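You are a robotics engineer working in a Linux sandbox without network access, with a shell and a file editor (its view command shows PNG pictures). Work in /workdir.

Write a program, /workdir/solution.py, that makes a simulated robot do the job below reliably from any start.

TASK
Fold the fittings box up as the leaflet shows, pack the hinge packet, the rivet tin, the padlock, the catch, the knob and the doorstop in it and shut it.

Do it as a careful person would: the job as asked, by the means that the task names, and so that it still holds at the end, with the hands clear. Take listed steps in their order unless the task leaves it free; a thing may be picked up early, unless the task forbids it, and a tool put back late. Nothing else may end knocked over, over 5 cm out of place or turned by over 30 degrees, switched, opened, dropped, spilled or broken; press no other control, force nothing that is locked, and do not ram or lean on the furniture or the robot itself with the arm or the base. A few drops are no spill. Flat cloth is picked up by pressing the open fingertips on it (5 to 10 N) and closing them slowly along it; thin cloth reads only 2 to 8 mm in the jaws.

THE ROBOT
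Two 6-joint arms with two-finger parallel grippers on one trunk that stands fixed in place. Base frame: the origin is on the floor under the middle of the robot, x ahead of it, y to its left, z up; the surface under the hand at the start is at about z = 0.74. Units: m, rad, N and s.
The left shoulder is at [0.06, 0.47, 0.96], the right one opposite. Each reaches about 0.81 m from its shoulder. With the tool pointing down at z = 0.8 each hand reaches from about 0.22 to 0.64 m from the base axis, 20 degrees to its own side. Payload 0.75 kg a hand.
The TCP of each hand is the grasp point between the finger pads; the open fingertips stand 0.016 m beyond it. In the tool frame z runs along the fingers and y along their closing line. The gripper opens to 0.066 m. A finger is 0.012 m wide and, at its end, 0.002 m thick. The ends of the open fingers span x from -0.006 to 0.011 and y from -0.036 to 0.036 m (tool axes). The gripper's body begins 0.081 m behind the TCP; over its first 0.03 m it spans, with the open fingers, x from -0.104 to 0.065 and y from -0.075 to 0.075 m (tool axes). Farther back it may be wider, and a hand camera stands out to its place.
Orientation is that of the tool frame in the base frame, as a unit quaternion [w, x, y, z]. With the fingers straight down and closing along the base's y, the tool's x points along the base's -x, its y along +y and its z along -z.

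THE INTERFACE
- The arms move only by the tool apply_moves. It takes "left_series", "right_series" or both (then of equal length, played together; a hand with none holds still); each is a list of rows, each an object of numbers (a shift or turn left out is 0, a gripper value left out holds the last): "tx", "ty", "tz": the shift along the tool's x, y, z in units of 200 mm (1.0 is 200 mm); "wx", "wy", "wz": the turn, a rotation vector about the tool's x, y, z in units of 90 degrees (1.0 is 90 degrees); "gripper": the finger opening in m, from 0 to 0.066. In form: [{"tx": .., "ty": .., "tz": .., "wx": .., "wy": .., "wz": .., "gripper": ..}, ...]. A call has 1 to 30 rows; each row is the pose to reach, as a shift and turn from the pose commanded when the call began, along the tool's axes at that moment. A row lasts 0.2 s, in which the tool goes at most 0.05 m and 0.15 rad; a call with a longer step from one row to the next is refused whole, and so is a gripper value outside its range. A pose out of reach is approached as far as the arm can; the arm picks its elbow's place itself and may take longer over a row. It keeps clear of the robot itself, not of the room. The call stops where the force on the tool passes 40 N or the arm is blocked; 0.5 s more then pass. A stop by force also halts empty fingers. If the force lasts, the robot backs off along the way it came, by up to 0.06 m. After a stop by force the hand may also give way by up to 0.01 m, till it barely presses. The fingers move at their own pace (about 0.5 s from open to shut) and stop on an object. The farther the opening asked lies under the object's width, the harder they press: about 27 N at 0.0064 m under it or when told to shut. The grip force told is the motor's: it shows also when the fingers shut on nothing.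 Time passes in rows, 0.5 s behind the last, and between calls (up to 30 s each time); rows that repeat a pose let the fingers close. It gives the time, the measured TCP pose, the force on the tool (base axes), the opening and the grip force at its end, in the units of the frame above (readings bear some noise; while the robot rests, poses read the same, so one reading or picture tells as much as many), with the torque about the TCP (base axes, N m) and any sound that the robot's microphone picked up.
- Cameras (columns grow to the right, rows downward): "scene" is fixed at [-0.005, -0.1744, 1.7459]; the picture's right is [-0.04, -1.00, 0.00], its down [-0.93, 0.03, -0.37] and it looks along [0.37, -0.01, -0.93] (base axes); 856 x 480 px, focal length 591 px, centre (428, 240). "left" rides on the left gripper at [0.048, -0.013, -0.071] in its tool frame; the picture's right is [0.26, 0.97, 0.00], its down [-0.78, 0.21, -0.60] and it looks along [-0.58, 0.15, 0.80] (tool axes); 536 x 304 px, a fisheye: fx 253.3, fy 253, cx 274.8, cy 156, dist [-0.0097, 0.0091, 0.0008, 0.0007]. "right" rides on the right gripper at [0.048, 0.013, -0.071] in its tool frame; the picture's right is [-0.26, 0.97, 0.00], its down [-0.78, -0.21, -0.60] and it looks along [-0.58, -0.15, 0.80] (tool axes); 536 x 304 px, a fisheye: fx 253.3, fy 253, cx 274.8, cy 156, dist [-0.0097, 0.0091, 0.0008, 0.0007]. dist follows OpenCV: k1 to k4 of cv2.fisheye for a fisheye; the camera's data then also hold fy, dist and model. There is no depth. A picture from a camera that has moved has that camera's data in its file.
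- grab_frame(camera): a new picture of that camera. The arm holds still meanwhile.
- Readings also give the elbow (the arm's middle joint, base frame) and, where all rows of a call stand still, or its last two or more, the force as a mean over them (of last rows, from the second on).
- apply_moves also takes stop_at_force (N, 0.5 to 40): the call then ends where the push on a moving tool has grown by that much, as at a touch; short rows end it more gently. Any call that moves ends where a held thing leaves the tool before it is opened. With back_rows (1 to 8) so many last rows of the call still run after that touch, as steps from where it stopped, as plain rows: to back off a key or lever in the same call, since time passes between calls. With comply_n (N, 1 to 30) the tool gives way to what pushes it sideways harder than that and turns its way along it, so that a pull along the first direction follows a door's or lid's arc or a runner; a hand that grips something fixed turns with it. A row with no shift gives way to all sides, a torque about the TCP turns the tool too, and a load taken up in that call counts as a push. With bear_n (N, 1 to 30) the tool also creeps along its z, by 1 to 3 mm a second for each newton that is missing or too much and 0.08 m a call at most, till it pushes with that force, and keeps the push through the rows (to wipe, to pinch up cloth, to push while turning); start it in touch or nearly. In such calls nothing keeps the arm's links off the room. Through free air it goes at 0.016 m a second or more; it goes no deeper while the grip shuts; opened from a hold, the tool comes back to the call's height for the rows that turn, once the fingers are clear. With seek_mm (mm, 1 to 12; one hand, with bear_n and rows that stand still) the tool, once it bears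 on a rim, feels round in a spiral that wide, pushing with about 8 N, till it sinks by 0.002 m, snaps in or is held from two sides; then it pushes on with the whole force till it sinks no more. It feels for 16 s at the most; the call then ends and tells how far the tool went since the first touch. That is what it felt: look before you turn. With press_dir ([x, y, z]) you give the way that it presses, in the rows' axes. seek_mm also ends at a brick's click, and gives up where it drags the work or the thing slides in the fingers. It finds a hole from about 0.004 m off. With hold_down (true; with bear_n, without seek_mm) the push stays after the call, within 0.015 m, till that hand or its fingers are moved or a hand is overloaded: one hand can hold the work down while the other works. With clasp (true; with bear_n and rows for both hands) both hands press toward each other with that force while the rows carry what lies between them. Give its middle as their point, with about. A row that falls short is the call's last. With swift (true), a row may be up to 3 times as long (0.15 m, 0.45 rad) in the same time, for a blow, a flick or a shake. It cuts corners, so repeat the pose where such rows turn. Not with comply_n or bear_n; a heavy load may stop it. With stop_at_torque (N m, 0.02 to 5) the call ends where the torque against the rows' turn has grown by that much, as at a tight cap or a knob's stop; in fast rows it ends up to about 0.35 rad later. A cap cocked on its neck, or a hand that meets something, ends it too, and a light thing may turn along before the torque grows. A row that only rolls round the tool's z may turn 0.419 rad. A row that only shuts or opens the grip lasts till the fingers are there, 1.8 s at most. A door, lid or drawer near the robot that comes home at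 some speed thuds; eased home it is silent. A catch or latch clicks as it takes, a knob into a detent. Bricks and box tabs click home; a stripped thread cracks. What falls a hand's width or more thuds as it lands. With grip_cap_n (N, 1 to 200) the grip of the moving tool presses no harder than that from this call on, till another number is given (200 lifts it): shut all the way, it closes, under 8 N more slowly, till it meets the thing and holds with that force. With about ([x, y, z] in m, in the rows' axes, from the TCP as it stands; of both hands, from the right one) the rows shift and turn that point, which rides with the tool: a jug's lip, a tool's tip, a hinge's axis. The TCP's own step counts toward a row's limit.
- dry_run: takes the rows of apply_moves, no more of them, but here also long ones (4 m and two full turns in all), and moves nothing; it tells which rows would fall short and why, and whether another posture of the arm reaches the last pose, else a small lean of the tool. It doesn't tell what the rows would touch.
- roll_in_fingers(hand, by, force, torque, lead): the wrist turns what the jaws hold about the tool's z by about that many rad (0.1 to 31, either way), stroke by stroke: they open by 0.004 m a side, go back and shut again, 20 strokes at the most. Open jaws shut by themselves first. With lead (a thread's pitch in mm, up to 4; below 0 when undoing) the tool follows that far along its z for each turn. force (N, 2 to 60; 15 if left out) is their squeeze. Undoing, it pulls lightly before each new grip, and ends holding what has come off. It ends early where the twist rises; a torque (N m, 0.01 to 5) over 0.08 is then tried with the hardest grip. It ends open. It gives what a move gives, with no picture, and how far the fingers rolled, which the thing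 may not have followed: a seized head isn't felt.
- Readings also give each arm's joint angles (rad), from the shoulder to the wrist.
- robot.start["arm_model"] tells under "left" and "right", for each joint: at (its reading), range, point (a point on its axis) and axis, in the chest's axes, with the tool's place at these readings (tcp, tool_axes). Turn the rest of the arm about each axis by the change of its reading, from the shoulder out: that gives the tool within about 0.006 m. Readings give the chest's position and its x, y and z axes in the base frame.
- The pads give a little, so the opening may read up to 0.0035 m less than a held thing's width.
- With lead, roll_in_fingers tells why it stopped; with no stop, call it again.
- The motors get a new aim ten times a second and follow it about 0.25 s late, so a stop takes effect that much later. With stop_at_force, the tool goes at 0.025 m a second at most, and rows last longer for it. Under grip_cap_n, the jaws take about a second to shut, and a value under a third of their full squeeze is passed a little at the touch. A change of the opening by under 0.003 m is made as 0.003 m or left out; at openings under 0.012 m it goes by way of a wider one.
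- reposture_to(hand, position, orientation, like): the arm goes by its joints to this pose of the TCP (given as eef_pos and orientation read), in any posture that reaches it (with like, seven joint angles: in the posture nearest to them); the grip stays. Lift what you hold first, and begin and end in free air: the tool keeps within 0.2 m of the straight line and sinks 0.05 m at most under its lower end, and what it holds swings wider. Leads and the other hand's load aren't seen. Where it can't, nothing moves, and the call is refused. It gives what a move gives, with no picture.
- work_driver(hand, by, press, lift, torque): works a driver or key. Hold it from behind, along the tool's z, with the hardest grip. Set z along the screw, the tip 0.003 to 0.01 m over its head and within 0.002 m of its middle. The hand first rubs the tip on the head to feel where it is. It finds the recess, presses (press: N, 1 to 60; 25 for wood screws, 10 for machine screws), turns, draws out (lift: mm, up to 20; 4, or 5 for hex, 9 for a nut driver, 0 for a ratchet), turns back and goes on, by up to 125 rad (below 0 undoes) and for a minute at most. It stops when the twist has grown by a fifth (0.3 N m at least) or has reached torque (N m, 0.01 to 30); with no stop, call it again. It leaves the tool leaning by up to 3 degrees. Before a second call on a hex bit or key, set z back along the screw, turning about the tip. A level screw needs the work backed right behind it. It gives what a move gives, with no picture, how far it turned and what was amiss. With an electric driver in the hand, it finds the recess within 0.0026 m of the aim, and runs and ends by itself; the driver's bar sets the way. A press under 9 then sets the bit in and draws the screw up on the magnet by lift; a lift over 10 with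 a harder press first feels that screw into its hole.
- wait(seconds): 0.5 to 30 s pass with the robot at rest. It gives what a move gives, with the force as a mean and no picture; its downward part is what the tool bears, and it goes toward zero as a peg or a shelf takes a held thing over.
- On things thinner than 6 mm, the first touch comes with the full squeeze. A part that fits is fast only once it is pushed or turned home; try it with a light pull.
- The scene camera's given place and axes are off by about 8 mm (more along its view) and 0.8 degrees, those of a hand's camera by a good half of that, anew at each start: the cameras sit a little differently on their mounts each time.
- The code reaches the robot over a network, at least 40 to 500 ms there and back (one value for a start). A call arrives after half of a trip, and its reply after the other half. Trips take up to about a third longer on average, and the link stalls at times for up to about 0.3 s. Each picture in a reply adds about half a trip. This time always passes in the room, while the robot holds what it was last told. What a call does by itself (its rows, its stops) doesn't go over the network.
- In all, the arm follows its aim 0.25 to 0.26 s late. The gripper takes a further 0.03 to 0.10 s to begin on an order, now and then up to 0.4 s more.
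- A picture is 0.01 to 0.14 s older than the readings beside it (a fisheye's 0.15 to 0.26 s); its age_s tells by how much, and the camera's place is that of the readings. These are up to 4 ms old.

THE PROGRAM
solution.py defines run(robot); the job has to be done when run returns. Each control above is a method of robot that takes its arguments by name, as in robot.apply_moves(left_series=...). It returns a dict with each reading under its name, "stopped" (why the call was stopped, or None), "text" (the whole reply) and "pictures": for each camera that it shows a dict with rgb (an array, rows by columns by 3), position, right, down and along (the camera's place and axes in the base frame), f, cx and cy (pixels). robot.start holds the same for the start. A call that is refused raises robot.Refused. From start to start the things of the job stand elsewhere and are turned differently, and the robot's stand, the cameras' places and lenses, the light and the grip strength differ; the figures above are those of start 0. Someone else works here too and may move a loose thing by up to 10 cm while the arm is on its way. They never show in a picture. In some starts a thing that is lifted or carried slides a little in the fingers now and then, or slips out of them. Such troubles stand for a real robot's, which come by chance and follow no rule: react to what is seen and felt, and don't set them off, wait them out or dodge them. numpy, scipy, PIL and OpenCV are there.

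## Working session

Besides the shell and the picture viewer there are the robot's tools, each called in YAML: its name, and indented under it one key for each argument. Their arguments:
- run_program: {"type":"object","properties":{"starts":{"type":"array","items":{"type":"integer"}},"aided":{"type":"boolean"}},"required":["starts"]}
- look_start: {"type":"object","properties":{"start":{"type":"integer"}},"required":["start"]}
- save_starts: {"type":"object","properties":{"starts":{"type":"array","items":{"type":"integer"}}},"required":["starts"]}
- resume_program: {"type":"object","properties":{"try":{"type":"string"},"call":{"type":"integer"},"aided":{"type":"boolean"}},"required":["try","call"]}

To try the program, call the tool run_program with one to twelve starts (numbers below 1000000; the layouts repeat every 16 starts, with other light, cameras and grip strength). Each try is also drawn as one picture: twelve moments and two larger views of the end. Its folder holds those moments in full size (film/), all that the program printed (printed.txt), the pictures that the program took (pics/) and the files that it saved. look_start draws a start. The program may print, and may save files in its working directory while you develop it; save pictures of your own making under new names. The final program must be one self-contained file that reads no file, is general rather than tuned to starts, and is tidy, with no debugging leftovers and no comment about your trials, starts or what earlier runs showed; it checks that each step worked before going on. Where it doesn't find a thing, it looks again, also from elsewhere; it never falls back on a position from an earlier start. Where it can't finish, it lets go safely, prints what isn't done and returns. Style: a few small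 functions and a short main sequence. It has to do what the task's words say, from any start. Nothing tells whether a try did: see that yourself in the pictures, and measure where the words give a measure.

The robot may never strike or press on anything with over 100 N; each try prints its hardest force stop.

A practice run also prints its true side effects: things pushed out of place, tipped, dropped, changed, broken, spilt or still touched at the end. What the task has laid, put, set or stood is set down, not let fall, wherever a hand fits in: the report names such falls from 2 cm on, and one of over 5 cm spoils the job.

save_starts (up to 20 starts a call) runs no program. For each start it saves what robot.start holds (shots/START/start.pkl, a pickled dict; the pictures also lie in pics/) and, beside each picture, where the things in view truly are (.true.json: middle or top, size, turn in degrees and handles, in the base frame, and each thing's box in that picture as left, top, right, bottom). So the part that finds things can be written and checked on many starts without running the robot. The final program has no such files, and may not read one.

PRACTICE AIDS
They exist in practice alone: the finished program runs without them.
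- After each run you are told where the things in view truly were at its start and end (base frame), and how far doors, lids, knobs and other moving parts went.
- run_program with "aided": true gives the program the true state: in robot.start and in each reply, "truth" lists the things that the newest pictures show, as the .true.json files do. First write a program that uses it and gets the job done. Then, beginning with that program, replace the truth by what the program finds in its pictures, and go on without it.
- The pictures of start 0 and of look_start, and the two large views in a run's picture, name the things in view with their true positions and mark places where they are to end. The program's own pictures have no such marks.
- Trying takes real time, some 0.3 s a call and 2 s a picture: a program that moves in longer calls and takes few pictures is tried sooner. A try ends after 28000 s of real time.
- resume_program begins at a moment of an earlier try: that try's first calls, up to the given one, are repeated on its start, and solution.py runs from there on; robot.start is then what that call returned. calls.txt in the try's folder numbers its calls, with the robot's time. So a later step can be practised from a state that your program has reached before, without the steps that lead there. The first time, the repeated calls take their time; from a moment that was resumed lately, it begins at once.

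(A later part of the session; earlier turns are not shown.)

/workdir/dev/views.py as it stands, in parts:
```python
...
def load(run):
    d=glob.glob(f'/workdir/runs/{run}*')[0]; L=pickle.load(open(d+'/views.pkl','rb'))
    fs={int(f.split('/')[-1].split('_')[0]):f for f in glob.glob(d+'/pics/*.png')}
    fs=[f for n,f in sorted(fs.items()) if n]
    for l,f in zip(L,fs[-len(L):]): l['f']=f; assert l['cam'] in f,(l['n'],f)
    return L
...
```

```bash
cd /workdir && cat > dev/sum.sh <<'E'
#!/bin/bash
# sum.sh RUN from-step [to-step] [width] : compact log
d=/workdir/runs/$1; [ -d $d ] || d=$(ls -d /workdir/runs/$1*)
for r in $d; do echo "## $(basename $r)"; awk -v s="==== step ${2:-0} " -v e="==== step $((${3:-98}+1)) " 'index($0,s)==1{p=1} index($0,e)==1{p=0} p' $r/log.txt | grep -v "sight\|look . press\|look . pry\|look lr drag\|state dragged\|state 0\|state 20\| plan \| held \|!! .* stopped in row" | sed -E 's/ (T|I|fbe|nbe|fw|nw)=-?[0-9]+(\/-?[0-9]+)?\b/ &/g; s/  (T|I)=(8[0-9]|9[0-9]|10[0-9])(\/[0-9]+)?//g; s/  (fbe|nbe|fw|nw)=(8[0-9]|9[0-9])\b( |$)/\3/g; s/  (fbe|nbe|fw|nw)=(8[0-9]|9[0-9])\b( |$)/\3/g; s/ +/ /g; s/the force on the tool passed its limit at/FORCE/; s/ \(the readings are from after the stop\)//; s/; the commanded pose is now the measured one//' | cut -c1-${4:-220}; done
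E
dev/sum.sh 080_start3 8; dev/sum.sh 080_start1 8
```

```text
## 080_start3
==== step 8 call 527 t920 cpu52 19:53 the back wall
530 t925 look r lift_lid 0.37 [385 -1 0] [-8. -8.6 -0.3] P=73/63
534 t936 state lifted [393 7 0] L=12 P=56 nw=98 l[-1 67 59]e[1 1 1]w40F19 r[ -4 -159 190]e[ 0 -4 0]w2F14
540 t941 look lr lift_lid 0.44 [390 8 -1] [-1.9 0.6 -0.1] B=21/-0 L=-3/-0
543 t949 look r raise_lid 0.49 [387 6 -1] [-5.3 -1.2 -0.1] B=21/-0 P=74/63
545 t955 state raised [392 8 0] L=9 P=63 nw=97 l[ 0 65 59]e[0 0 1]w40F20 r[-10 -75 169]e[-3 0 2]w40F10
550 t963 look lr crease_back 0.53 [389 9 -1] [-2.9 1.3 -1. ] B=40/-0 L=-1/0
==== step 9 call 551 t966 cpu54 19:54 packing
556 t977 look S pack_all 0.48 [391 12 -1] [-1.9 4.7 -0.6] P=73/63
561 t986 item hinge packet [ 550 -328 740 -2] 0.95 [-5.5 -1.5 0. 0. ]
579 t1019 item rivet tin [ 444 -362 740 0] 0.94 [-6. -0.5 0. 0. ]
597 t1048 item padlock [ 677 -300 740 62] 0.81 [-3.6 -1.3 0. -1. ]
602 t1055 FAILED the padlock is not in the fingers ['pack_all:1697', 'pack:1197', 'carry:1148', 'check:1141'] r[ 291 -300 17]e[4 1 9]w0F22
608 t1064 look S attempt 0.49 [392 13 0] [-1. 5.7 -0.4] B=33/38 P=73/63
611 t1068 look S pack_all 0.49 [393 13 -1] [-0.5 5.6 -0.5] B=32/38 P=73/63
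616 t1077 item padlock [ 676 -299 740 58] 0.81 [-4.6 -0.3 0. -5. ]
618 t1078 item padlock [ 676 -298 740 60] 0.82 [-4.6 0.7 0. -3. ]
637 t1112 item catch [334 359 740 134] 0.86 [-4. 0. 0. -1.]
654 t1142 item knob [538 376 740 0] 0.90 [-3.5 1. 0. 0. ]
671 t1169 item doorstop [440 349 740 0] 0.99 [-1.5 1. 0. 0. ]
==== step 10 call 684 t1189 cpu63 19:58 shutting the lid
692 t1201 look r raise_lid 0.46 [390 22 -3] [-3. 7.4 -1.6] B=33/37 P=71/63
694 t1206 state raised [395 17 1] B=37 L=7 P=63 nw=97 l[-2 65 59]e[0 2 0]w40F21 r[-12 -67 167]e[-2 1 0]w40F10
700 t1213 look l tuck_flap 0.34 [397 18 -1] [-3.7 -1.6 -0.5] B=90/89 L=63/62 P=61/35
706 t1221 look l tuck_flap 0.34 [404 7 -3] [ 0.6 -9.1 0.3] L=60/65 P=67/10
711 t1229 state backed [404 16 -3] B=84 L=60 P=29 nw=97 l[-13 31 114]e[-16 -18 3]w30F7 r[ 0 -88 42]e[-1 0 0]w66F9
713 t1232 state 118 [404 16 -3] B=82 L=58 P=29 nw=97 l[-20 5 108]e[-23 -26 9]w30F11 r[ 1 -88 42]e[0 0 0]w66F5
715 t1234 state 78 [404 14 -4] B=85 L=73 P=4 nw=97 l[-19 14 77]e[-22 -25 10]w32F8 r[ 2 -86 42]e[0 0 0]w66F5
720 t1239 look l tuck_flap 0.31 [398 -25 -5] [-10.2 -58.5 -0.3] B=103/87 L=75/59 P=105/29
723 t1251 state home [407 28 -3] B=56 L=47 P=29 nw=97 l[-20 -5 45]e[-20 -3 -10]w0F6 r[ 7 -106 42]e[ 9 -6 0]w66F2
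728 t1261 look lr press_lid 0.34 [407 31 -3] [ 0.4 3.4 -0.5] B=90/48 L=91/39 P=78/76
==== step 11 call 728 t1261 cpu67 19:59 end
## 080_start1
==== step 8 call 494 t900 cpu48 19:53 the back wall
499 t907 look r lift_lid 0.36 [385 15 -1] [ -1.5 -11.3 0.2] P=66/60
503 t918 state lifted [392 22 2] L=44 P=56 nw=98 l[ 0 59 54]e[-3 1 -4]w40F15 r[ -11 -170 193]e[ -1 -15 3]w3F15
509 t923 look lr lift_lid 0.29 [380 2 0] [ -8.7 -18.1 0.5] B=40/-0 L=-15/14 fw=90/98
514 t934 look r raise_lid 0.43 [375 47 0] [-12.9 27.2 0.2] B=37/-0 L=-21/14
516 t942 state raised [390 96 -1] L=22 P=61 nw=98 l[ -7 -11 41]e[-10 5 -17]w40F3 r[ -18 -128 160]e[-6 -6 -7]w40F12
521 t950 look lr crease_back 0.20 [382 46 -1] [ -7.6 -50. -0.4] B=30/-0 L=0/22
==== step 9 call 522 t954 cpu52 19:54 packing
527 t965 look S pack_all 0.51 [393 90 -3] [ 2.5 -6.4 -1.5] B=14/-0 L=3/19
530 t972 item hinge packet [ 450 -385 740 136] 0.92 [-1.5 -6. 0. 0. ]
545 t1000 item rivet tin [ 569 -280 740 0] 0.90 [ 1. -7.5 0. 0. ]
563 t1029 item padlock [ 703 -296 740 208] 0.75 [ 1.1 -8.1 0. 3. ]
566 t1032 item padlock [ 704 -296 740 208] 0.75 [ 2.1 -7.6 0. 3. ]
583 t1067 item catch [421 360 740 119] 0.90 [ 6. -6.5 0. 3. ]
598 t1093 item knob [298 361 740 0] 0.94 [ 4.5 -6. 0. 0. ]
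614 t1120 item doorstop [628 226 740 0] 0.99 [ 6. -8.5 0. 0. ]
==== step 10 call 627 t1141 cpu56 19:57 shutting the lid
637 t1161 look r raise_lid 0.49 [394 93 -2] [ 4. -3.6 -0.8] B=11/-0 L=3/19 P=68/61
639 t1169 state raised [393 101 0] L=29 P=62 nw=98 l[-1 56 57]e[-3 1 -1]w40F21 r[ -2 -81 170]e[ 0 -1 3]w40F14
644 t1175 look l tuck_flap 0.38 [395 94 0] [ 2.4 -7.3 0. ] B=87/-0 L=77/29 P=28/62
648 t1181 look l tuck_flap 0.39 [399 93 0] [ 5.8 -8.5 0.5] B=95/-0 L=68/29 P=23/62
654 t1190 state backed [393 101 0] L=29 P=62 nw=98 l[ 11 64 112]e[2 0 3]w31F6 r[ 9 -89 42]e[ 2 -2 0]w66F6
656 t1193 state 118 [393 101 0] L=29 P=62 nw=98 l[ 4 22 103]e[-5 -9 5]w31F10 r[ 9 -88 43]e[ 3 -1 1]w66F8
658 t1196 state 78 [393 101 0] L=29 P=62 nw=98 l[ 4 30 69]e[-5 -7 2]w31F3 r[ 9 -88 45]e[ 3 -1 2]w66F6
662 t1200 look l tuck_flap 0.41 [399 92 0] [ 6.4 -8.5 0.5] B=95/-0 L=83/29 P=91/62
665 t1211 state home [393 101 0] L=29 P=62 nw=98 l[ 3 51 43]e[ -7 7 -12]w0F7 r[ 14 -91 45]e[ 8 -4 3]w66F5
670 t1221 look lr press_lid 0.34 [397 95 0] [ 5.4 -6.6 -0.8] B=100/0 L=80/28 P=86/57
670 t1221 FAILED the lid does not stay shut ['shut:1707'] l[ 12 120 122]e[0 0 1]w40F10 r[ 8 -141 61]e[ 2 -5 -3]w66F12
677 t1237 look S attempt 0.52 [396 95 0] [ 4.4 -6.9 -0.8] B=96/0 L=90/24 P=85/53
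686 t1260 look S inspect 0.39 [395 95 0] [ 2.9 -8.4 0.8] B=92/0 L=88/22 P=85/61
686 t1260 look S inspect 0.38 [395 95 0] [ 2.7 -8.1 1.1] B=97/0 L=83/22 P=85/61
686 t1260 look S inspect 0.38 [395 95 0] [ 2.6 -8.1 1.1] B=97/0 L=83/22 P=85/61
692 t1283 FAILED a pose is out of reach ['shut:1701', 'raise_lid:1564', 'travel:993'] l[ 4 61 58]e[ 1 2 -1]w40F20
698 t1293 look S attempt 0.52 [392 96 -1] [ 3.9 -8.1 -0.6] B=94/0 L=88/22 P=85/61
707 t1315 look S inspect 0.32 [393 99 0] [ 5.5 -6.3 0.1] B=83/-0 L=82/22 P=91/61
707 t1315 look S inspect 0.32 [395 98 0] [ 6.6 -7.4 -0.2] B=88/-0 L=81/22 P=86/61
707 t1315 look S inspect 0.29 [388 98 -1] [ 0.5 -7.3 -0.6] B=-9/-0 L=84/22 P=101/61
717 t1354 look r raise_lid 0.17 [399 105 4] [10.8 0.1 4.2] B=-7/-0 L=86/22 P=86/61
717 t1354 FAILED the box is not where it was expected ['shut:1701', 'raise_lid:1566', 'look:980'] l[ 4 59 58]e[-1 1 0]w40F19 r[ 0 -223 158]e[-1 -1 1]w40F11
```

```bash
cd /workdir && sed -n '/step 7/,/step 9/p' runs/080_start1/log.txt | cut -c1-200; python3 dev/views.py 080_start1 479,480,487,492,493,494,499,504,508,509,514,521 3
```

```text
==== step 7 call 445 t804 cpu44 19:51 the back ears
449 t815 look l press 0.37 [409  95   0] [ 2.5 -8.1  0.2]
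455 t825 look r press 0.34 [410  99   0] [ 3.  -5.   0.3]
459 t832 state dragged [390  23   0] T=81 I=98 P=60 nbe=-11 fw=98 nw=98 l[ -1 -50   3]e[ 3  1 -1]w50F22 r[  -7 -215    3]e[ 0 -6 -1]w50F13
464 t834 look lr drag 0.36 [392  16   0] [ 2.9 -6.7 -0.4]
467 t844 look l press 0.41 [392  14   0] [ 3.1 -8.6 -0.5]
475 t856 look r fold_ear 0.34 [390  19   0] [ 1.9 -6.4  0.2] nbe=-13/-11
478 t869 state bent [387  26  -1] T=83 I=96 P=60 nbe=143 fw=98 nw=98 l[ 2 53 55]e[-3 -1 -3]w40F14 r[-68 -37  26]e[ 2 -1  2]w11F8
482 t873 look lr fold_ear 0.39 [390  19  -1] [ 3.5 -6.6 -0. ] nbe=84/84
487 t882 look r fold_ear 0.37 [393  20   0] [ 5.7 -5.9  0.7] fbe=-0/-1
490 t895 state bent [387  26  -1] T=84 I=96 P=60 fbe=137 nbe=84 fw=98 nw=98 l[ 1 53 55]e[-3 -1 -3]w40F14 r[ 73 -42  19]e[-6 -9 -5]w12F15
494 t900 look lr fold_ear 0.37 [391  18  -1] [ 3.9 -7.8  0.2] fbe=81/81
==== step 8 call 494 t900 cpu48 19:53 the back wall
499 t907 look r lift_lid 0.36 [385  15  -1] [ -1.5 -11.3   0.2] P=66/60
503 t918 state lifted [392  22   2] T=85 I=94 L=44 P=56 fbe=81 nbe=84 fw=98 nw=98 l[ 0 59 54]e[-3  1 -4]w40F15 r[ -11 -170  193]e[ -1 -15   3]w3F15
509 t923 look lr lift_lid 0.29 [380   2   0] [ -8.7 -18.1   0.5] T=80/85 I=100/94 B=40/-0 L=-15/14 fw=90/98
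514 t934 look r raise_lid 0.43 [375  47   0] [-12.9  27.2   0.2] T=80/85 I=100/94 B=37/-0 L=-21/14
516 t942 state raised [390  96  -1] T=86 L=22 P=61 fbe=80 nbe=84 fw=98 nw=98 l[ -7 -11  41]e[-10   5 -17]w40F3 r[ -18 -128  160]e[-6 -6 -7]w40F12
521 t950 look lr crease_back 0.20 [382  46  -1] [ -7.6 -50.   -0.4] T=80/86 I=100/93 B=30/-0 L=0/22
==== step 9 call 522 t954 cpu52 19:54 packingTraceback (most recent call last):
  File "/workdir/dev/views.py", line 27, in <module>
    sheet(T,int(sys.argv[3]) if len(sys.argv)>3 else 3)
    ~~~~~^^^^^^^^^^^^^^^^^^^^^^^^^^^^^^^^^^^^^^^^^^^^^^
  File "/workdir/dev/lib.py", line 19, in sheet
    h=max(t.shape[0] for t in T); w=max(t.shape[1] for t in T); T=[cv2.copyMakeBorder(t,0,h-t.shape[0],0,w-t.shape[1],0) for t in T]
ValueError: max() iterable argument is empty
```

View /workdir/tmp/a.png

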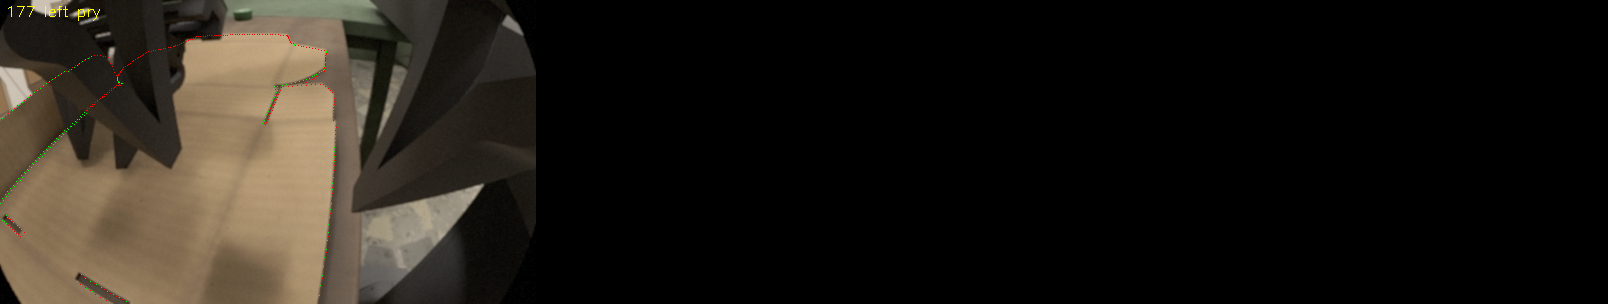

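```bash
cd /workdir && sed -i "s#d=glob.glob(f'/workdir/runs/{run}\*')\[0\]#d=sorted(glob.glob(f'/workdir/runs/{run}*'))[0]#" dev/views.py && grep -n "heard" runs/080_start*/log.txt | cut -c1-120; dev/sum.sh 080_start8 9; dev/sum.sh 080_start6 8; python3 dev/views.py 080_start2 752,755,760,764,771,773,775,778,782,785,786 3
```

```text
runs/080_start0/log.txt:115:   !! 413 heard: click, click
runs/080_start1/log.txt:96:   !! 323 heard: click, click
runs/080_start2/log.txt:109:   !! 360 heard: click, click
runs/080_start3/log.txt:99:   !! 336 heard: click, click
runs/080_start6/log.txt:129:   !! 400 heard: click, click
runs/080_start8/log.txt:103:   !! 364 heard: click, click
## 080_start8
==== step 9 call 574 t1054 cpu59 19:56 packing
579 t1064 look S pack_all 0.51 [387 10 -1] [-0.3 -2.8 -1. ] P=68/62
584 t1072 item hinge packet [ 392 -435 740 315] 0.95 [-5. -1. 0. -1.]
596 t1090 look S attempt 0.50 [386 11 -1] [-0.5 -2. -1. ] B=34/40 L=8/0
599 t1093 look S pack_all 0.50 [386 12 -1] [-0.6 -0.9 -0.8] B=33/40 L=9/0
604 t1102 item hinge packet [ 400 -436 740 133] 0.95 [-6.5 -1.5 0. -1. ]
624 t1139 item rivet tin [ 498 -358 740 0] 0.96 [-3.5 -2. 0. 0. ]
641 t1170 item padlock [ 408 -362 740 6] 0.84 [-2.6 -1.8 0. -2. ]
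660 t1207 item catch [296 453 740 274] 0.97 [ 5.5 -2. 0. 3. ]
662 t1209 item catch [296 453 740 274] 0.95 [ 6. -2. 0. 3.]
679 t1239 item knob [636 274 740 0] 0.92 [ 3. -6.5 0. 0. ]
692 t1267 item knob [399 313 740 90] 0.80 [ 3. -3. 0. 0.]
707 t1293 item doorstop [474 346 740 0] 0.94 [ 1.5 -4.5 0. 0. ]
==== step 10 call 721 t1315 cpu69 20:00 shutting the lid
729 t1328 look r raise_lid 0.64 [387 12 -1] [-1.2 -1.3 -1. ] B=40/40
731 t1333 state raised [392 17 2] B=40 L=36 P=65 nw=98 l[ 0 61 58]e[ 2 3 -1]w40F20 r[-10 -77 169]e[-1 1 2]w40F10
737 t1341 look l tuck_flap 0.36 [396 14 0] [-1.3 -4. -0.3] B=90/90 L=61/61 P=48/46
741 t1347 look l tuck_flap 0.31 [395 14 -1] [-1.6 -3.9 -0.8] L=60/60 P=44/46
746 t1355 state backed [398 20 0] B=90 L=58 P=62 nw=98 l[ 3 56 122]e[2 0 0]w31F8 r[ -5 -85 43]e[-1 0 1]w66F13
748 t1357 state 118 [398 19 0] B=84 L=67 P=109 nw=98 l[ 4 32 103]e[ 2 -3 5]w31F14 r[ -2 -87 43]e[ 2 -3 0]w66F11
750 t1360 state 78 [398 17 0] B=86 L=80 P=110 nw=97 l[ 2 40 70]e[ 1 -3 3]w32F6 r[ -2 -85 43]e[ 2 -4 1]w66F10
754 t1364 look l tuck_flap 0.43 [395 15 -1] [-2.8 -2.4 -0.8] L=80/79 P=87/93
757 t1376 state home [398 17 0] B=90 L=93 P=87 nw=97 l[ 0 55 47]e[-2 5 -7]w0F14 r[ -1 -87 44]e[ 2 -5 1]w66F4
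762 t1386 look lr press_lid 0.55 [395 17 -1] [-3.4 0.2 -0.9] L=91/94 P=85/85 nbe=81/86
==== step 11 call 762 t1386 cpu72 20:02 end
## 080_start6
==== step 8 call 672 t1203 cpu67 19:58 the back wall
675 t1208 look r lift_lid 0.34 [382 1 0] [-10.5 -7.3 0.1] P=73/62
679 t1219 state lifted [392 8 -1] L=12 P=55 nw=98 l[-7 65 57]e[ 0 0 -1]w40F16 r[ -2 -157 189]e[ 2 -2 -2]w2F13
685 t1224 look lr lift_lid 0.44 [386 9 -1] [-5.4 2.1 0.5] B=22/-0 L=-4/-0
689 t1234 look r raise_lid 0.51 [383 8 -1] [-8.2 0.6 0.2] B=22/-0 P=73/62
691 t1240 state raised [391 8 -1] L=9 P=62 nw=98 l[-7 64 57]e[-1 0 -1]w40F16 r[ -6 -74 167]e[ 2 -1 0]w40F11
696 t1248 look lr crease_back 0.51 [384 9 -1] [-7.1 1.3 0.5] B=40/-0 L=-1/0
==== step 9 call 697 t1251 cpu69 19:59 packing
702 t1262 look S pack_all 0.47 [385 10 0] [-6.5 2.2 0.9] P=73/62
705 t1271 item hinge packet [ 372 -528 740 17] 0.92 [-4.5 1. 0. 1. ]
725 t1306 item rivet tin [ 236 -522 740 0] 0.00 [-123. -50.5 0. 0. ]
729 t1311 look S approach 0.48 [386 9 0] [-5.2 1.2 1. ] P=67/62
732 t1317 item rivet tin [ 355 -470 740 0] 0.93 [-4. 2. 0. 0.]
751 t1350 item padlock [ 498 -450 740 116] 0.81 [-5.4 3.5 0. 2. ]
772 t1389 item catch [530 349 740 88] 0.94 [-10.5 1. 0. -2. ]
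788 t1415 item knob [546 293 740 0] 0.81 [-9.5 1. 0. 0. ]
807 t1445 item doorstop [612 210 740 0] 0.98 [-7.5 2.5 0. 0. ]
==== step 10 call 820 t1466 cpu76 20:02 shutting the lid
830 t1485 look r raise_lid 0.59 [384 11 0] [-6.7 2.7 0.5] B=39/39
832 t1491 state raised [394 13 2] B=39 L=6 P=62 nw=98 l[-6 63 57]e[ 2 1 -1]w40F18 r[-12 -74 169]e[1 1 2]w40F11
838 t1498 look l tuck_flap 0.43 [390 14 0] [-7.4 -0.5 -0.1] B=90/90 L=59/60 P=41/38
841 t1504 look l tuck_flap 0.38 [383 14 0] [-14.3 -1.2 0.1] B=96/90 L=52/59 P=43/38
847 t1513 state backed [398 16 0] B=90 L=54 P=50 nw=98 l[-11 50 140]e[ 1 0 -2]w32F6 r[-15 -82 43]e[ 0 -1 1]w66F11
849 t1515 state 118 [398 12 -1] B=85 L=70 P=107 nw=98 l[-11 40 101]e[ 2 -1 2]w32F13 r[-10 -82 43]e[ 3 -5 1]w66F12
851 t1518 state 78 [397 11 -1] B=86 L=82 P=104 nw=97 l[-13 48 67]e[-1 0 0]w30F6 r[ -9 -81 43]e[ 3 -5 1]w66F12
855 t1522 look l tuck_flap 0.51 [387 13 0] [-9.7 2.1 0.8] L=67/82 P=67/93 nbe=83/90 nw=102/97
855 t1522 FAILED the flap has not gone in ['shut:1704'] l[-14 123 109]e[-1 0 -1]w29F12 r[-10 -83 41]e[ 3 -7 -1]w66F4
864 t1540 look S attempt 0.66 [389 4 -1] [-7.8 -7.5 0.4] B=96/86 L=75/82 P=76/93 nw=102/97
873 t1562 look S inspect 0.51 [390 11 0] [-6.9 0.1 0.6] B=85/86 P=78/93 nw=103/97
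873 t1562 look S inspect 0.51 [390 11 0] [-6.9 0.1 0.6] L=83/82 P=78/93 nw=103/97
873 t1562 look S inspect 0.51 [390 11 0] [-6.9 0.1 0.6] B=85/86 P=78/93 nw=103/97
885 t1595 look r raise_lid 0.41 [390 6 -2] [-7.5 -6.2 -0.7] B=86/86 P=76/93 nw=102/97
887 t1600 state raised [397 12 -1] B=86 L=82 P=93 nw=97 l[-7 67 57]e[ 0 2 -1]w40F16 r[-24 -67 165]e[-17 13 -3]w40F15
894 t1608 look l tuck_flap 0.37 [390 11 -1] [-8. -1.3 -0.3] B=110/86 L=42/81 P=52/93 fw=102/97 nw=103/97
897 t1614 look l tuck_flap 0.31 [401 24 -1] [ 2.8 11.7 0.2] B=109/86 L=36/81 P=54/93 nw=102/97
903 t1622 state backed [401 24 -2] B=89 L=78 P=96 nw=97 l[ 4 27 170]e[ 1 0 -2]w31F5 r[ 4 -78 47]e[3 1 5]w66F15
905 t1626 state 118 [401 24 -3] B=89 L=78 P=96 nw=97 l[ -6 30 101]e[ -7 -10 3]w31F10 r[ 5 -78 47]e[3 1 5]w66F13
907 t1629 state 78 [401 25 -3] B=89 L=90 P=90 nw=97 l[-6 35 69]e[-8 -9 3]w31F5 r[ 5 -79 47]e[2 1 5]w66F14
911 t1632 look l tuck_flap 0.41 [393 24 -2] [-7.8 -0.7 0.9] B=114/88 L=81/92 P=103/88 nw=102/97
914 t1644 state home [401 25 -3] B=90 L=93 P=87 nw=97 l[-10 55 47]e[-6 4 -7]w0F12 r[ -5 -87 29]e[ -8 -7 -14]w66F4
919 t1654 look lr press_lid 0.42 [392 27 -2] [-8.4 1.8 0.6] B=112/88 L=81/95 P=97/85 nw=102/97
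919 t1654 FAILED the lid does not stay shut ['shut:1707'] l[ -6 130 120]e[-2 1 -1]w40F9 r[ -14 -131 54]e[ -9 -4 -10]w66F9
926 t1669 look S attempt 0.66 [396 18 -2] [-4.3 -7.1 0.8] B=96/88 L=82/95 P=97/85 nw=102/97
935 t1692 look S inspect 0.50 [393 27 -2] [-7.5 2.3 0.9] B=91/88 P=97/85 nw=102/97
935 t1692 look S inspect 0.49 [393 28 -2] [-7.3 2.6 0.7] L=94/95 P=97/85 nw=102/97
935 t1692 look S inspect 0.49 [393 28 -2] [-7.2 2.6 0.7] B=88/88 P=97/85 nw=102/97
 force 943 left [-9. 19. 27.] travel
 force 944 left [-11. 21. 28.] settle
945 t1724 FAILED stopped in row 1 (left hand): FORCE 40 N (hand on the other arm) ['shut:1701', 'raise_lid:1565', 'settle:836', 'move:822', 'play:807'] l[-8 76 57]e[0 0 0]w40F1 r[ 16 107 88]e[0 0 0]w40F5
```

View /workdir/tmp/a.png

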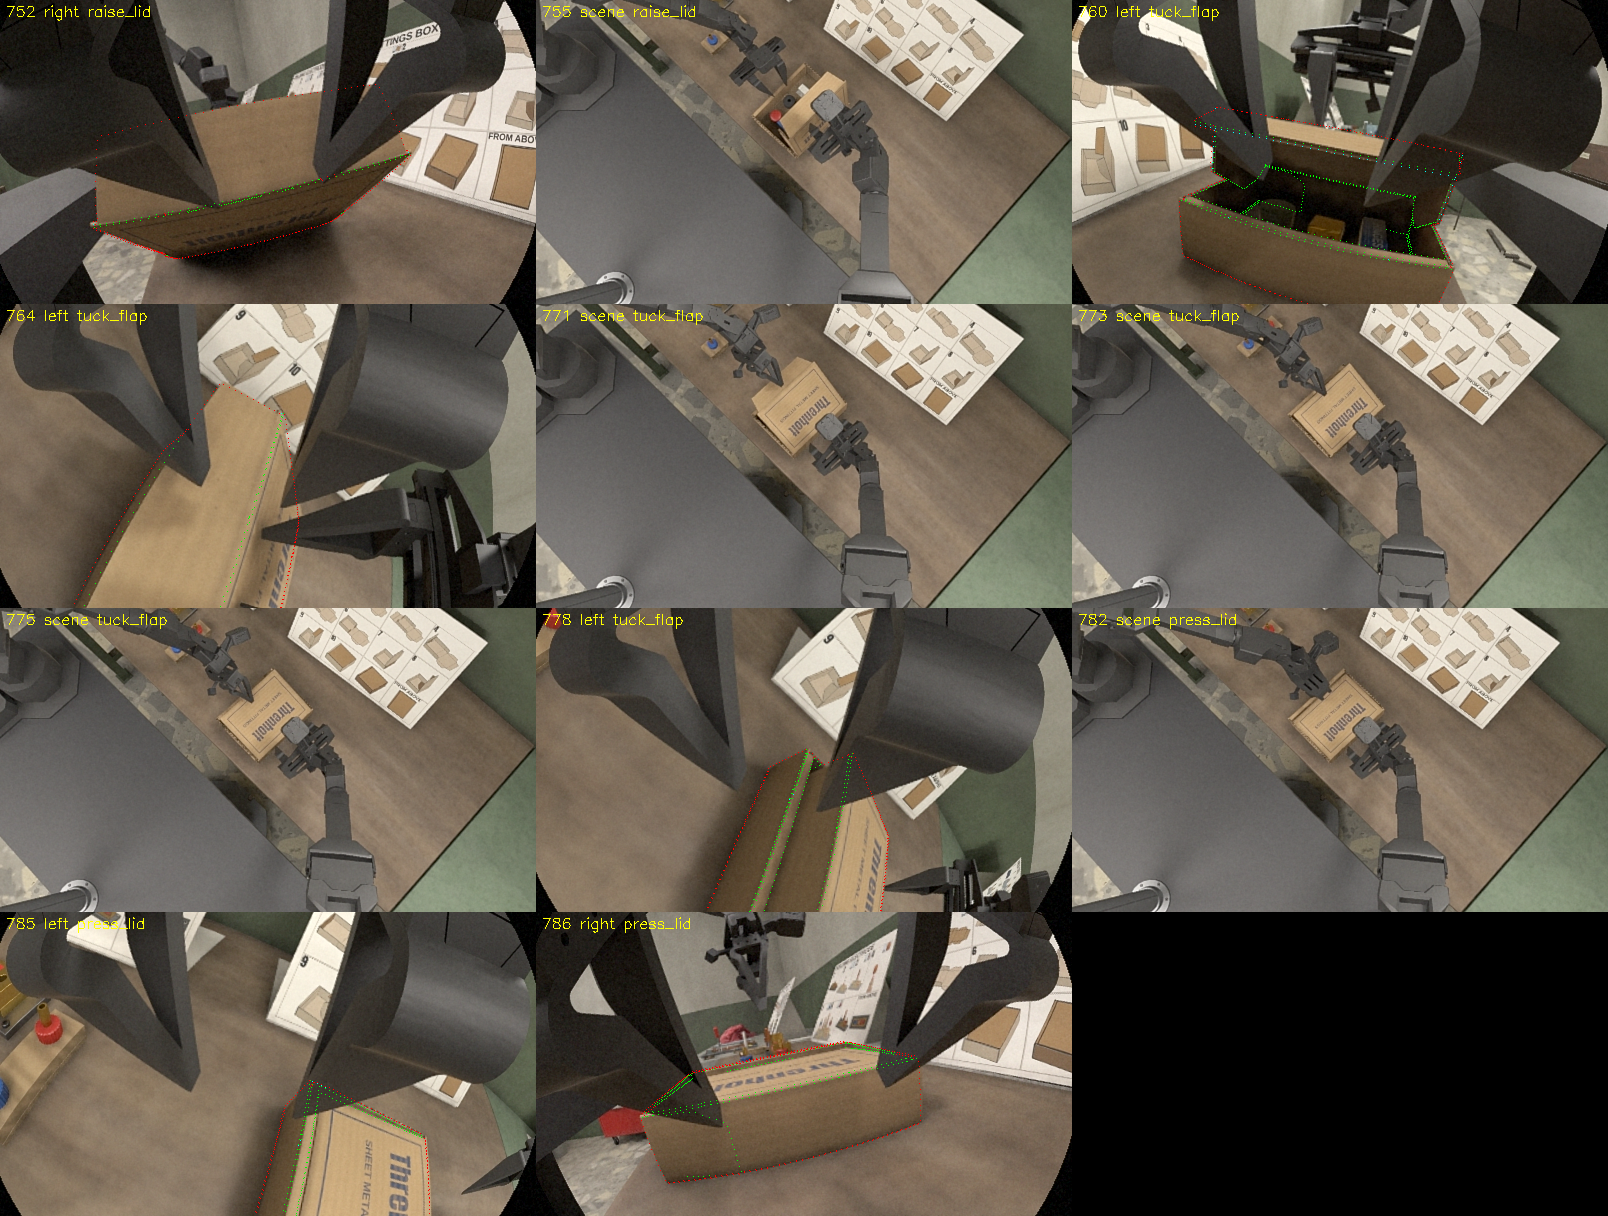

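```bash
cd /workdir && dev/sum.sh 080_start13 2; grep -h -B4 "FAILED stopped" runs/080_start{0,2,6,8}/log.txt | grep -v '!!' | sed -E 's/the force on the tool passed its limit at/FORCE/; s/ \(the readings are from after the stop\)//; s/; the commanded pose is now the measured one//' | cut -c1-260
```

```text
## 080_start13
==== step 2 call 159 t324 cpu28 19:41 the side walls
178 t357 state pried [419 66 -2] fs=38 l[100 20 39]e[-5 4 5]w66F28 r[-6 4 6]e[-2 -1 0]w41F27
188 t376 state bent [419 66 -2] fs=136 ffe=-4 fbe=-4 l[54 16 35]e[5 3 6]w30F14 r[-7 4 6]e[-3 -1 0]w40F23
194 t383 look lr bend 0.51 [415 70 -1] [-4.3 4.1 1. ] fs=80/80 ffe=-5/-1 fbe=-1/-1
202 t396 FAILED stopped in row 2 (left hand): FORCE 40 N ['fold_sides:1656', 'fold:1389', 'pry:1347', 'move:822', 'play:807'] l[-120 14 6]e[0 0 0]w66F2 r[-7 4 6]e[0 0 0]w40F8
211 t415 item padlock [ 571 -300 740 105] 0.48 [3.1 5.4 0. 6. ]
211 t415 look S attempt 0.55 [409 70 -1] [-3.6 5.9 0.4]
220 t438 look S inspect 0.54 [409 70 -1] [-3.8 5.7 0.4] ns=1/0
232 t469 state bent [412 64 -1] fs=139 ffe=-9 fbe=-9 l[49 18 37]e[2 0 8]w30F15 r[-5 6 6]e[-1 0 0]w39F22
238 t476 look lr bend 0.48 [406 67 0] [-5.5 3.2 1. ] fs=79/83 ffe=-5/-1 fbe=0/-1
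245 t488 FAILED stopped in row 2 (right hand): FORCE 40 N ['fold_sides:1656', 'fold:1389', 'pry:1347', 'move:822', 'play:807'] l[-120 15 6]e[0 0 0]w66F2 r[-6 5 7]e[0 0 0]w40F3
254 t508 item padlock [ 571 -300 740 105] 0.47 [3.1 5.4 0. 6. ]
254 t508 look S attempt 0.56 [404 68 0] [-3.1 5.8 0.8]
263 t530 look S inspect 0.53 [404 68 0] [-2.9 5.7 0.8] ns=1/0
296 t588 FAILED stopped in row 3 (right hand): FORCE 40 N ['fold_sides:1656', 'fold:1389', 'pry:1350', 'lift:1336', 'move:822', 'play:807'] l[-121 14 8]e[0 0 0]w66F7 r[-9 5 7]e[0 0 0]w39F6
521 t886 state pried [410  95   0] T=80 I=99 P=26 nbe=-11 fw=98 nw=98 l[   3 -169    7]e[1 2 0]w40F24 r[   6 -271   24]e[ 3  1 -4]w66F19
524 t888 look r pry 0.50 [410  93   0] [-0.2 -1.9  0.4] P=9/8 nbe=-5/-11
529 t892 look r pry 0.52 [410  94   0] [-0.3 -1.1  0.5] nbe=-5/-11
531 t896 FAILED stopped in row 3 (right hand): FORCE 40 N ['fold_lid_panels:1685', 'fold:1389', 'pry:1347', 'move:822', 'play:807'] l[   3 -169    7]e[0 0 0]w40F5 r[   6 -273    5]e[0 0 0]w66F2
--
455 t822 look lr bend 0.56 [406  96  -1] [-0.1 -0.1 -0.2] nbe=-4/-18 nw=98/98
459 t833 look l press 0.56 [407  93  -1] [ 1.2 -0.6 -0.4] nbe=-5/-18
470 t848 look r pry 0.53 [407  94  -2] [ 0.9 -0.7  0.5] nbe=-5/-18
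472 t852 FAILED stopped in row 3 (right hand): FORCE 40 N ['fold_lid_panels:1685', 'fold:1389', 'pry:1347', 'move:822', 'play:807'] l[   3 -167    6]e[0 0 0]w40F2 r[   8 -276    5]e[0 0 0]w66F1
--
52 t126 held ('knob', 28.299999999999997)
63 t146 look l press 0.60 [ 414 -154  -29] [-7.2 -1.6  0.5]
68 t155 look r press 0.47 [ 414 -153  -30] [-7.2 -0.8  0.4]
74 t162 FAILED stopped in row 4 (right hand): FORCE 40 N ['make_room:1649', 'drag:1280', 'move:822', 'play:807'] l[-54 149   7]e[0 0 0]w50F17 r[ -10 -201    4]e[0 0 0]w50F5
83 t180 look S attempt 0.60 [ 414 -137  -27] [-7.2  0.5  0.6]
85 t188 look l press 0.60 [ 413 -139  -27] [-7.6 -1.4  0.7]
90 t197 look r press 0.47 [ 413 -138  -28] [-7.4 -1.   0.4]
95 t203 FAILED stopped in row 5 (right hand): FORCE 40 N ['make_room:1649', 'drag:1280', 'move:822', 'play:807'] l[-55 147   7]e[0 0 0]w50F15 r[  -8 -201    5]e[0 0 0]w50F7
--
485 t862 look lr bend 0.47 [403  95   0] [-8.5  1.7  0.8] nbe=-1/-17 nw=98/98
489 t871 look l press 0.54 [403  91   0] [-8.1 -0.9  0.8] nbe=-1/-17
496 t882 look r pry 0.45 [402  93   0] [-8.9  0.9  0.8] nbe=-1/-17 fw=93/98
498 t886 FAILED stopped in row 3 (right hand): FORCE 40 N ['fold_lid_panels:1685', 'fold:1389', 'pry:1347', 'move:822', 'play:807'] l[  -7 -167    7]e[0 0 0]w40F3 r[  -1 -271    4]e[0 0 0]w66F2
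--
526 t950 look l press 0.54 [397  93   0] [-9.3 -1.3  0.2]
532 t957 look l press 0.52 [397  94   0] [-9.5 -0.7  0.1]
541 t970 look r pry 0.49 [396  96   0] [-10.1   0.6   0.1]
543 t973 FAILED stopped in row 3 (right hand): FORCE 40 N ['fold_lid_panels:1685', 'fold:1389', 'pry:1347', 'move:822', 'play:807'] l[ -10 -169    7]e[0 0 0]w40F3 r[  -6 -275    4]e[0 0 0]w66F1
--
938 t1710 look l press 0.47 [393  26  -3] [-7.4  0.6  0.5] T=80/91 I=100/88 P=97/85 nw=102/97
   force 943 left [-9. 19. 27.] travel
   force 944 left [-11.  21.  28.] settle
945 t1724 FAILED stopped in row 1 (left hand): FORCE 40 N (hand on the other arm) ['shut:1701', 'raise_lid:1565', 'settle:836', 'move:822', 'play:807'] l[-8 76 57]e[0 0 0]w40F1 r[ 16 107  88]e[0 0 0]w40F5
--
194 t395 state pried [400  74   0] fs=82 ns=4 l[-70  24  38]e[37 13  5]w66F7 r[-4 -2  6]e[-6 -3 -1]w39F25
197 t396 look l pry 0.55 [400  71  -1] [-0.3 -3.  -0.7] ns=4/4
203 t402 look l pry 0.54 [399  71  -1] [-0.6 -2.9 -0.8]
205 t406 FAILED stopped in row 3 (left hand): FORCE 40 N ['fold_sides:1656', 'fold:1389', 'pry:1347', 'move:822', 'play:807'] l[-114   10    6]e[0 0 0]w66F4 r[-3 -2  6]e[0 0 0]w40F8
--
579 t1064 plan hinge packet 9.4 ('right', [0.0, 0.0, -1.0], [334, -9, 743, -91])
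584 t1072 item hinge packet [ 392 -435  740  315] 0.95 [-5. -1.  0. -1.]
589 t1079 held ('hinge packet', 24.299999999999997)
590 t1081 FAILED stopped in row 3 (right hand): the held thing left the tool ['pack_all:1697', 'pack:1197', 'carry:1151', 'move:822', 'play:807'] r[  11 -451   49]e[0 0 0]w0F2
```

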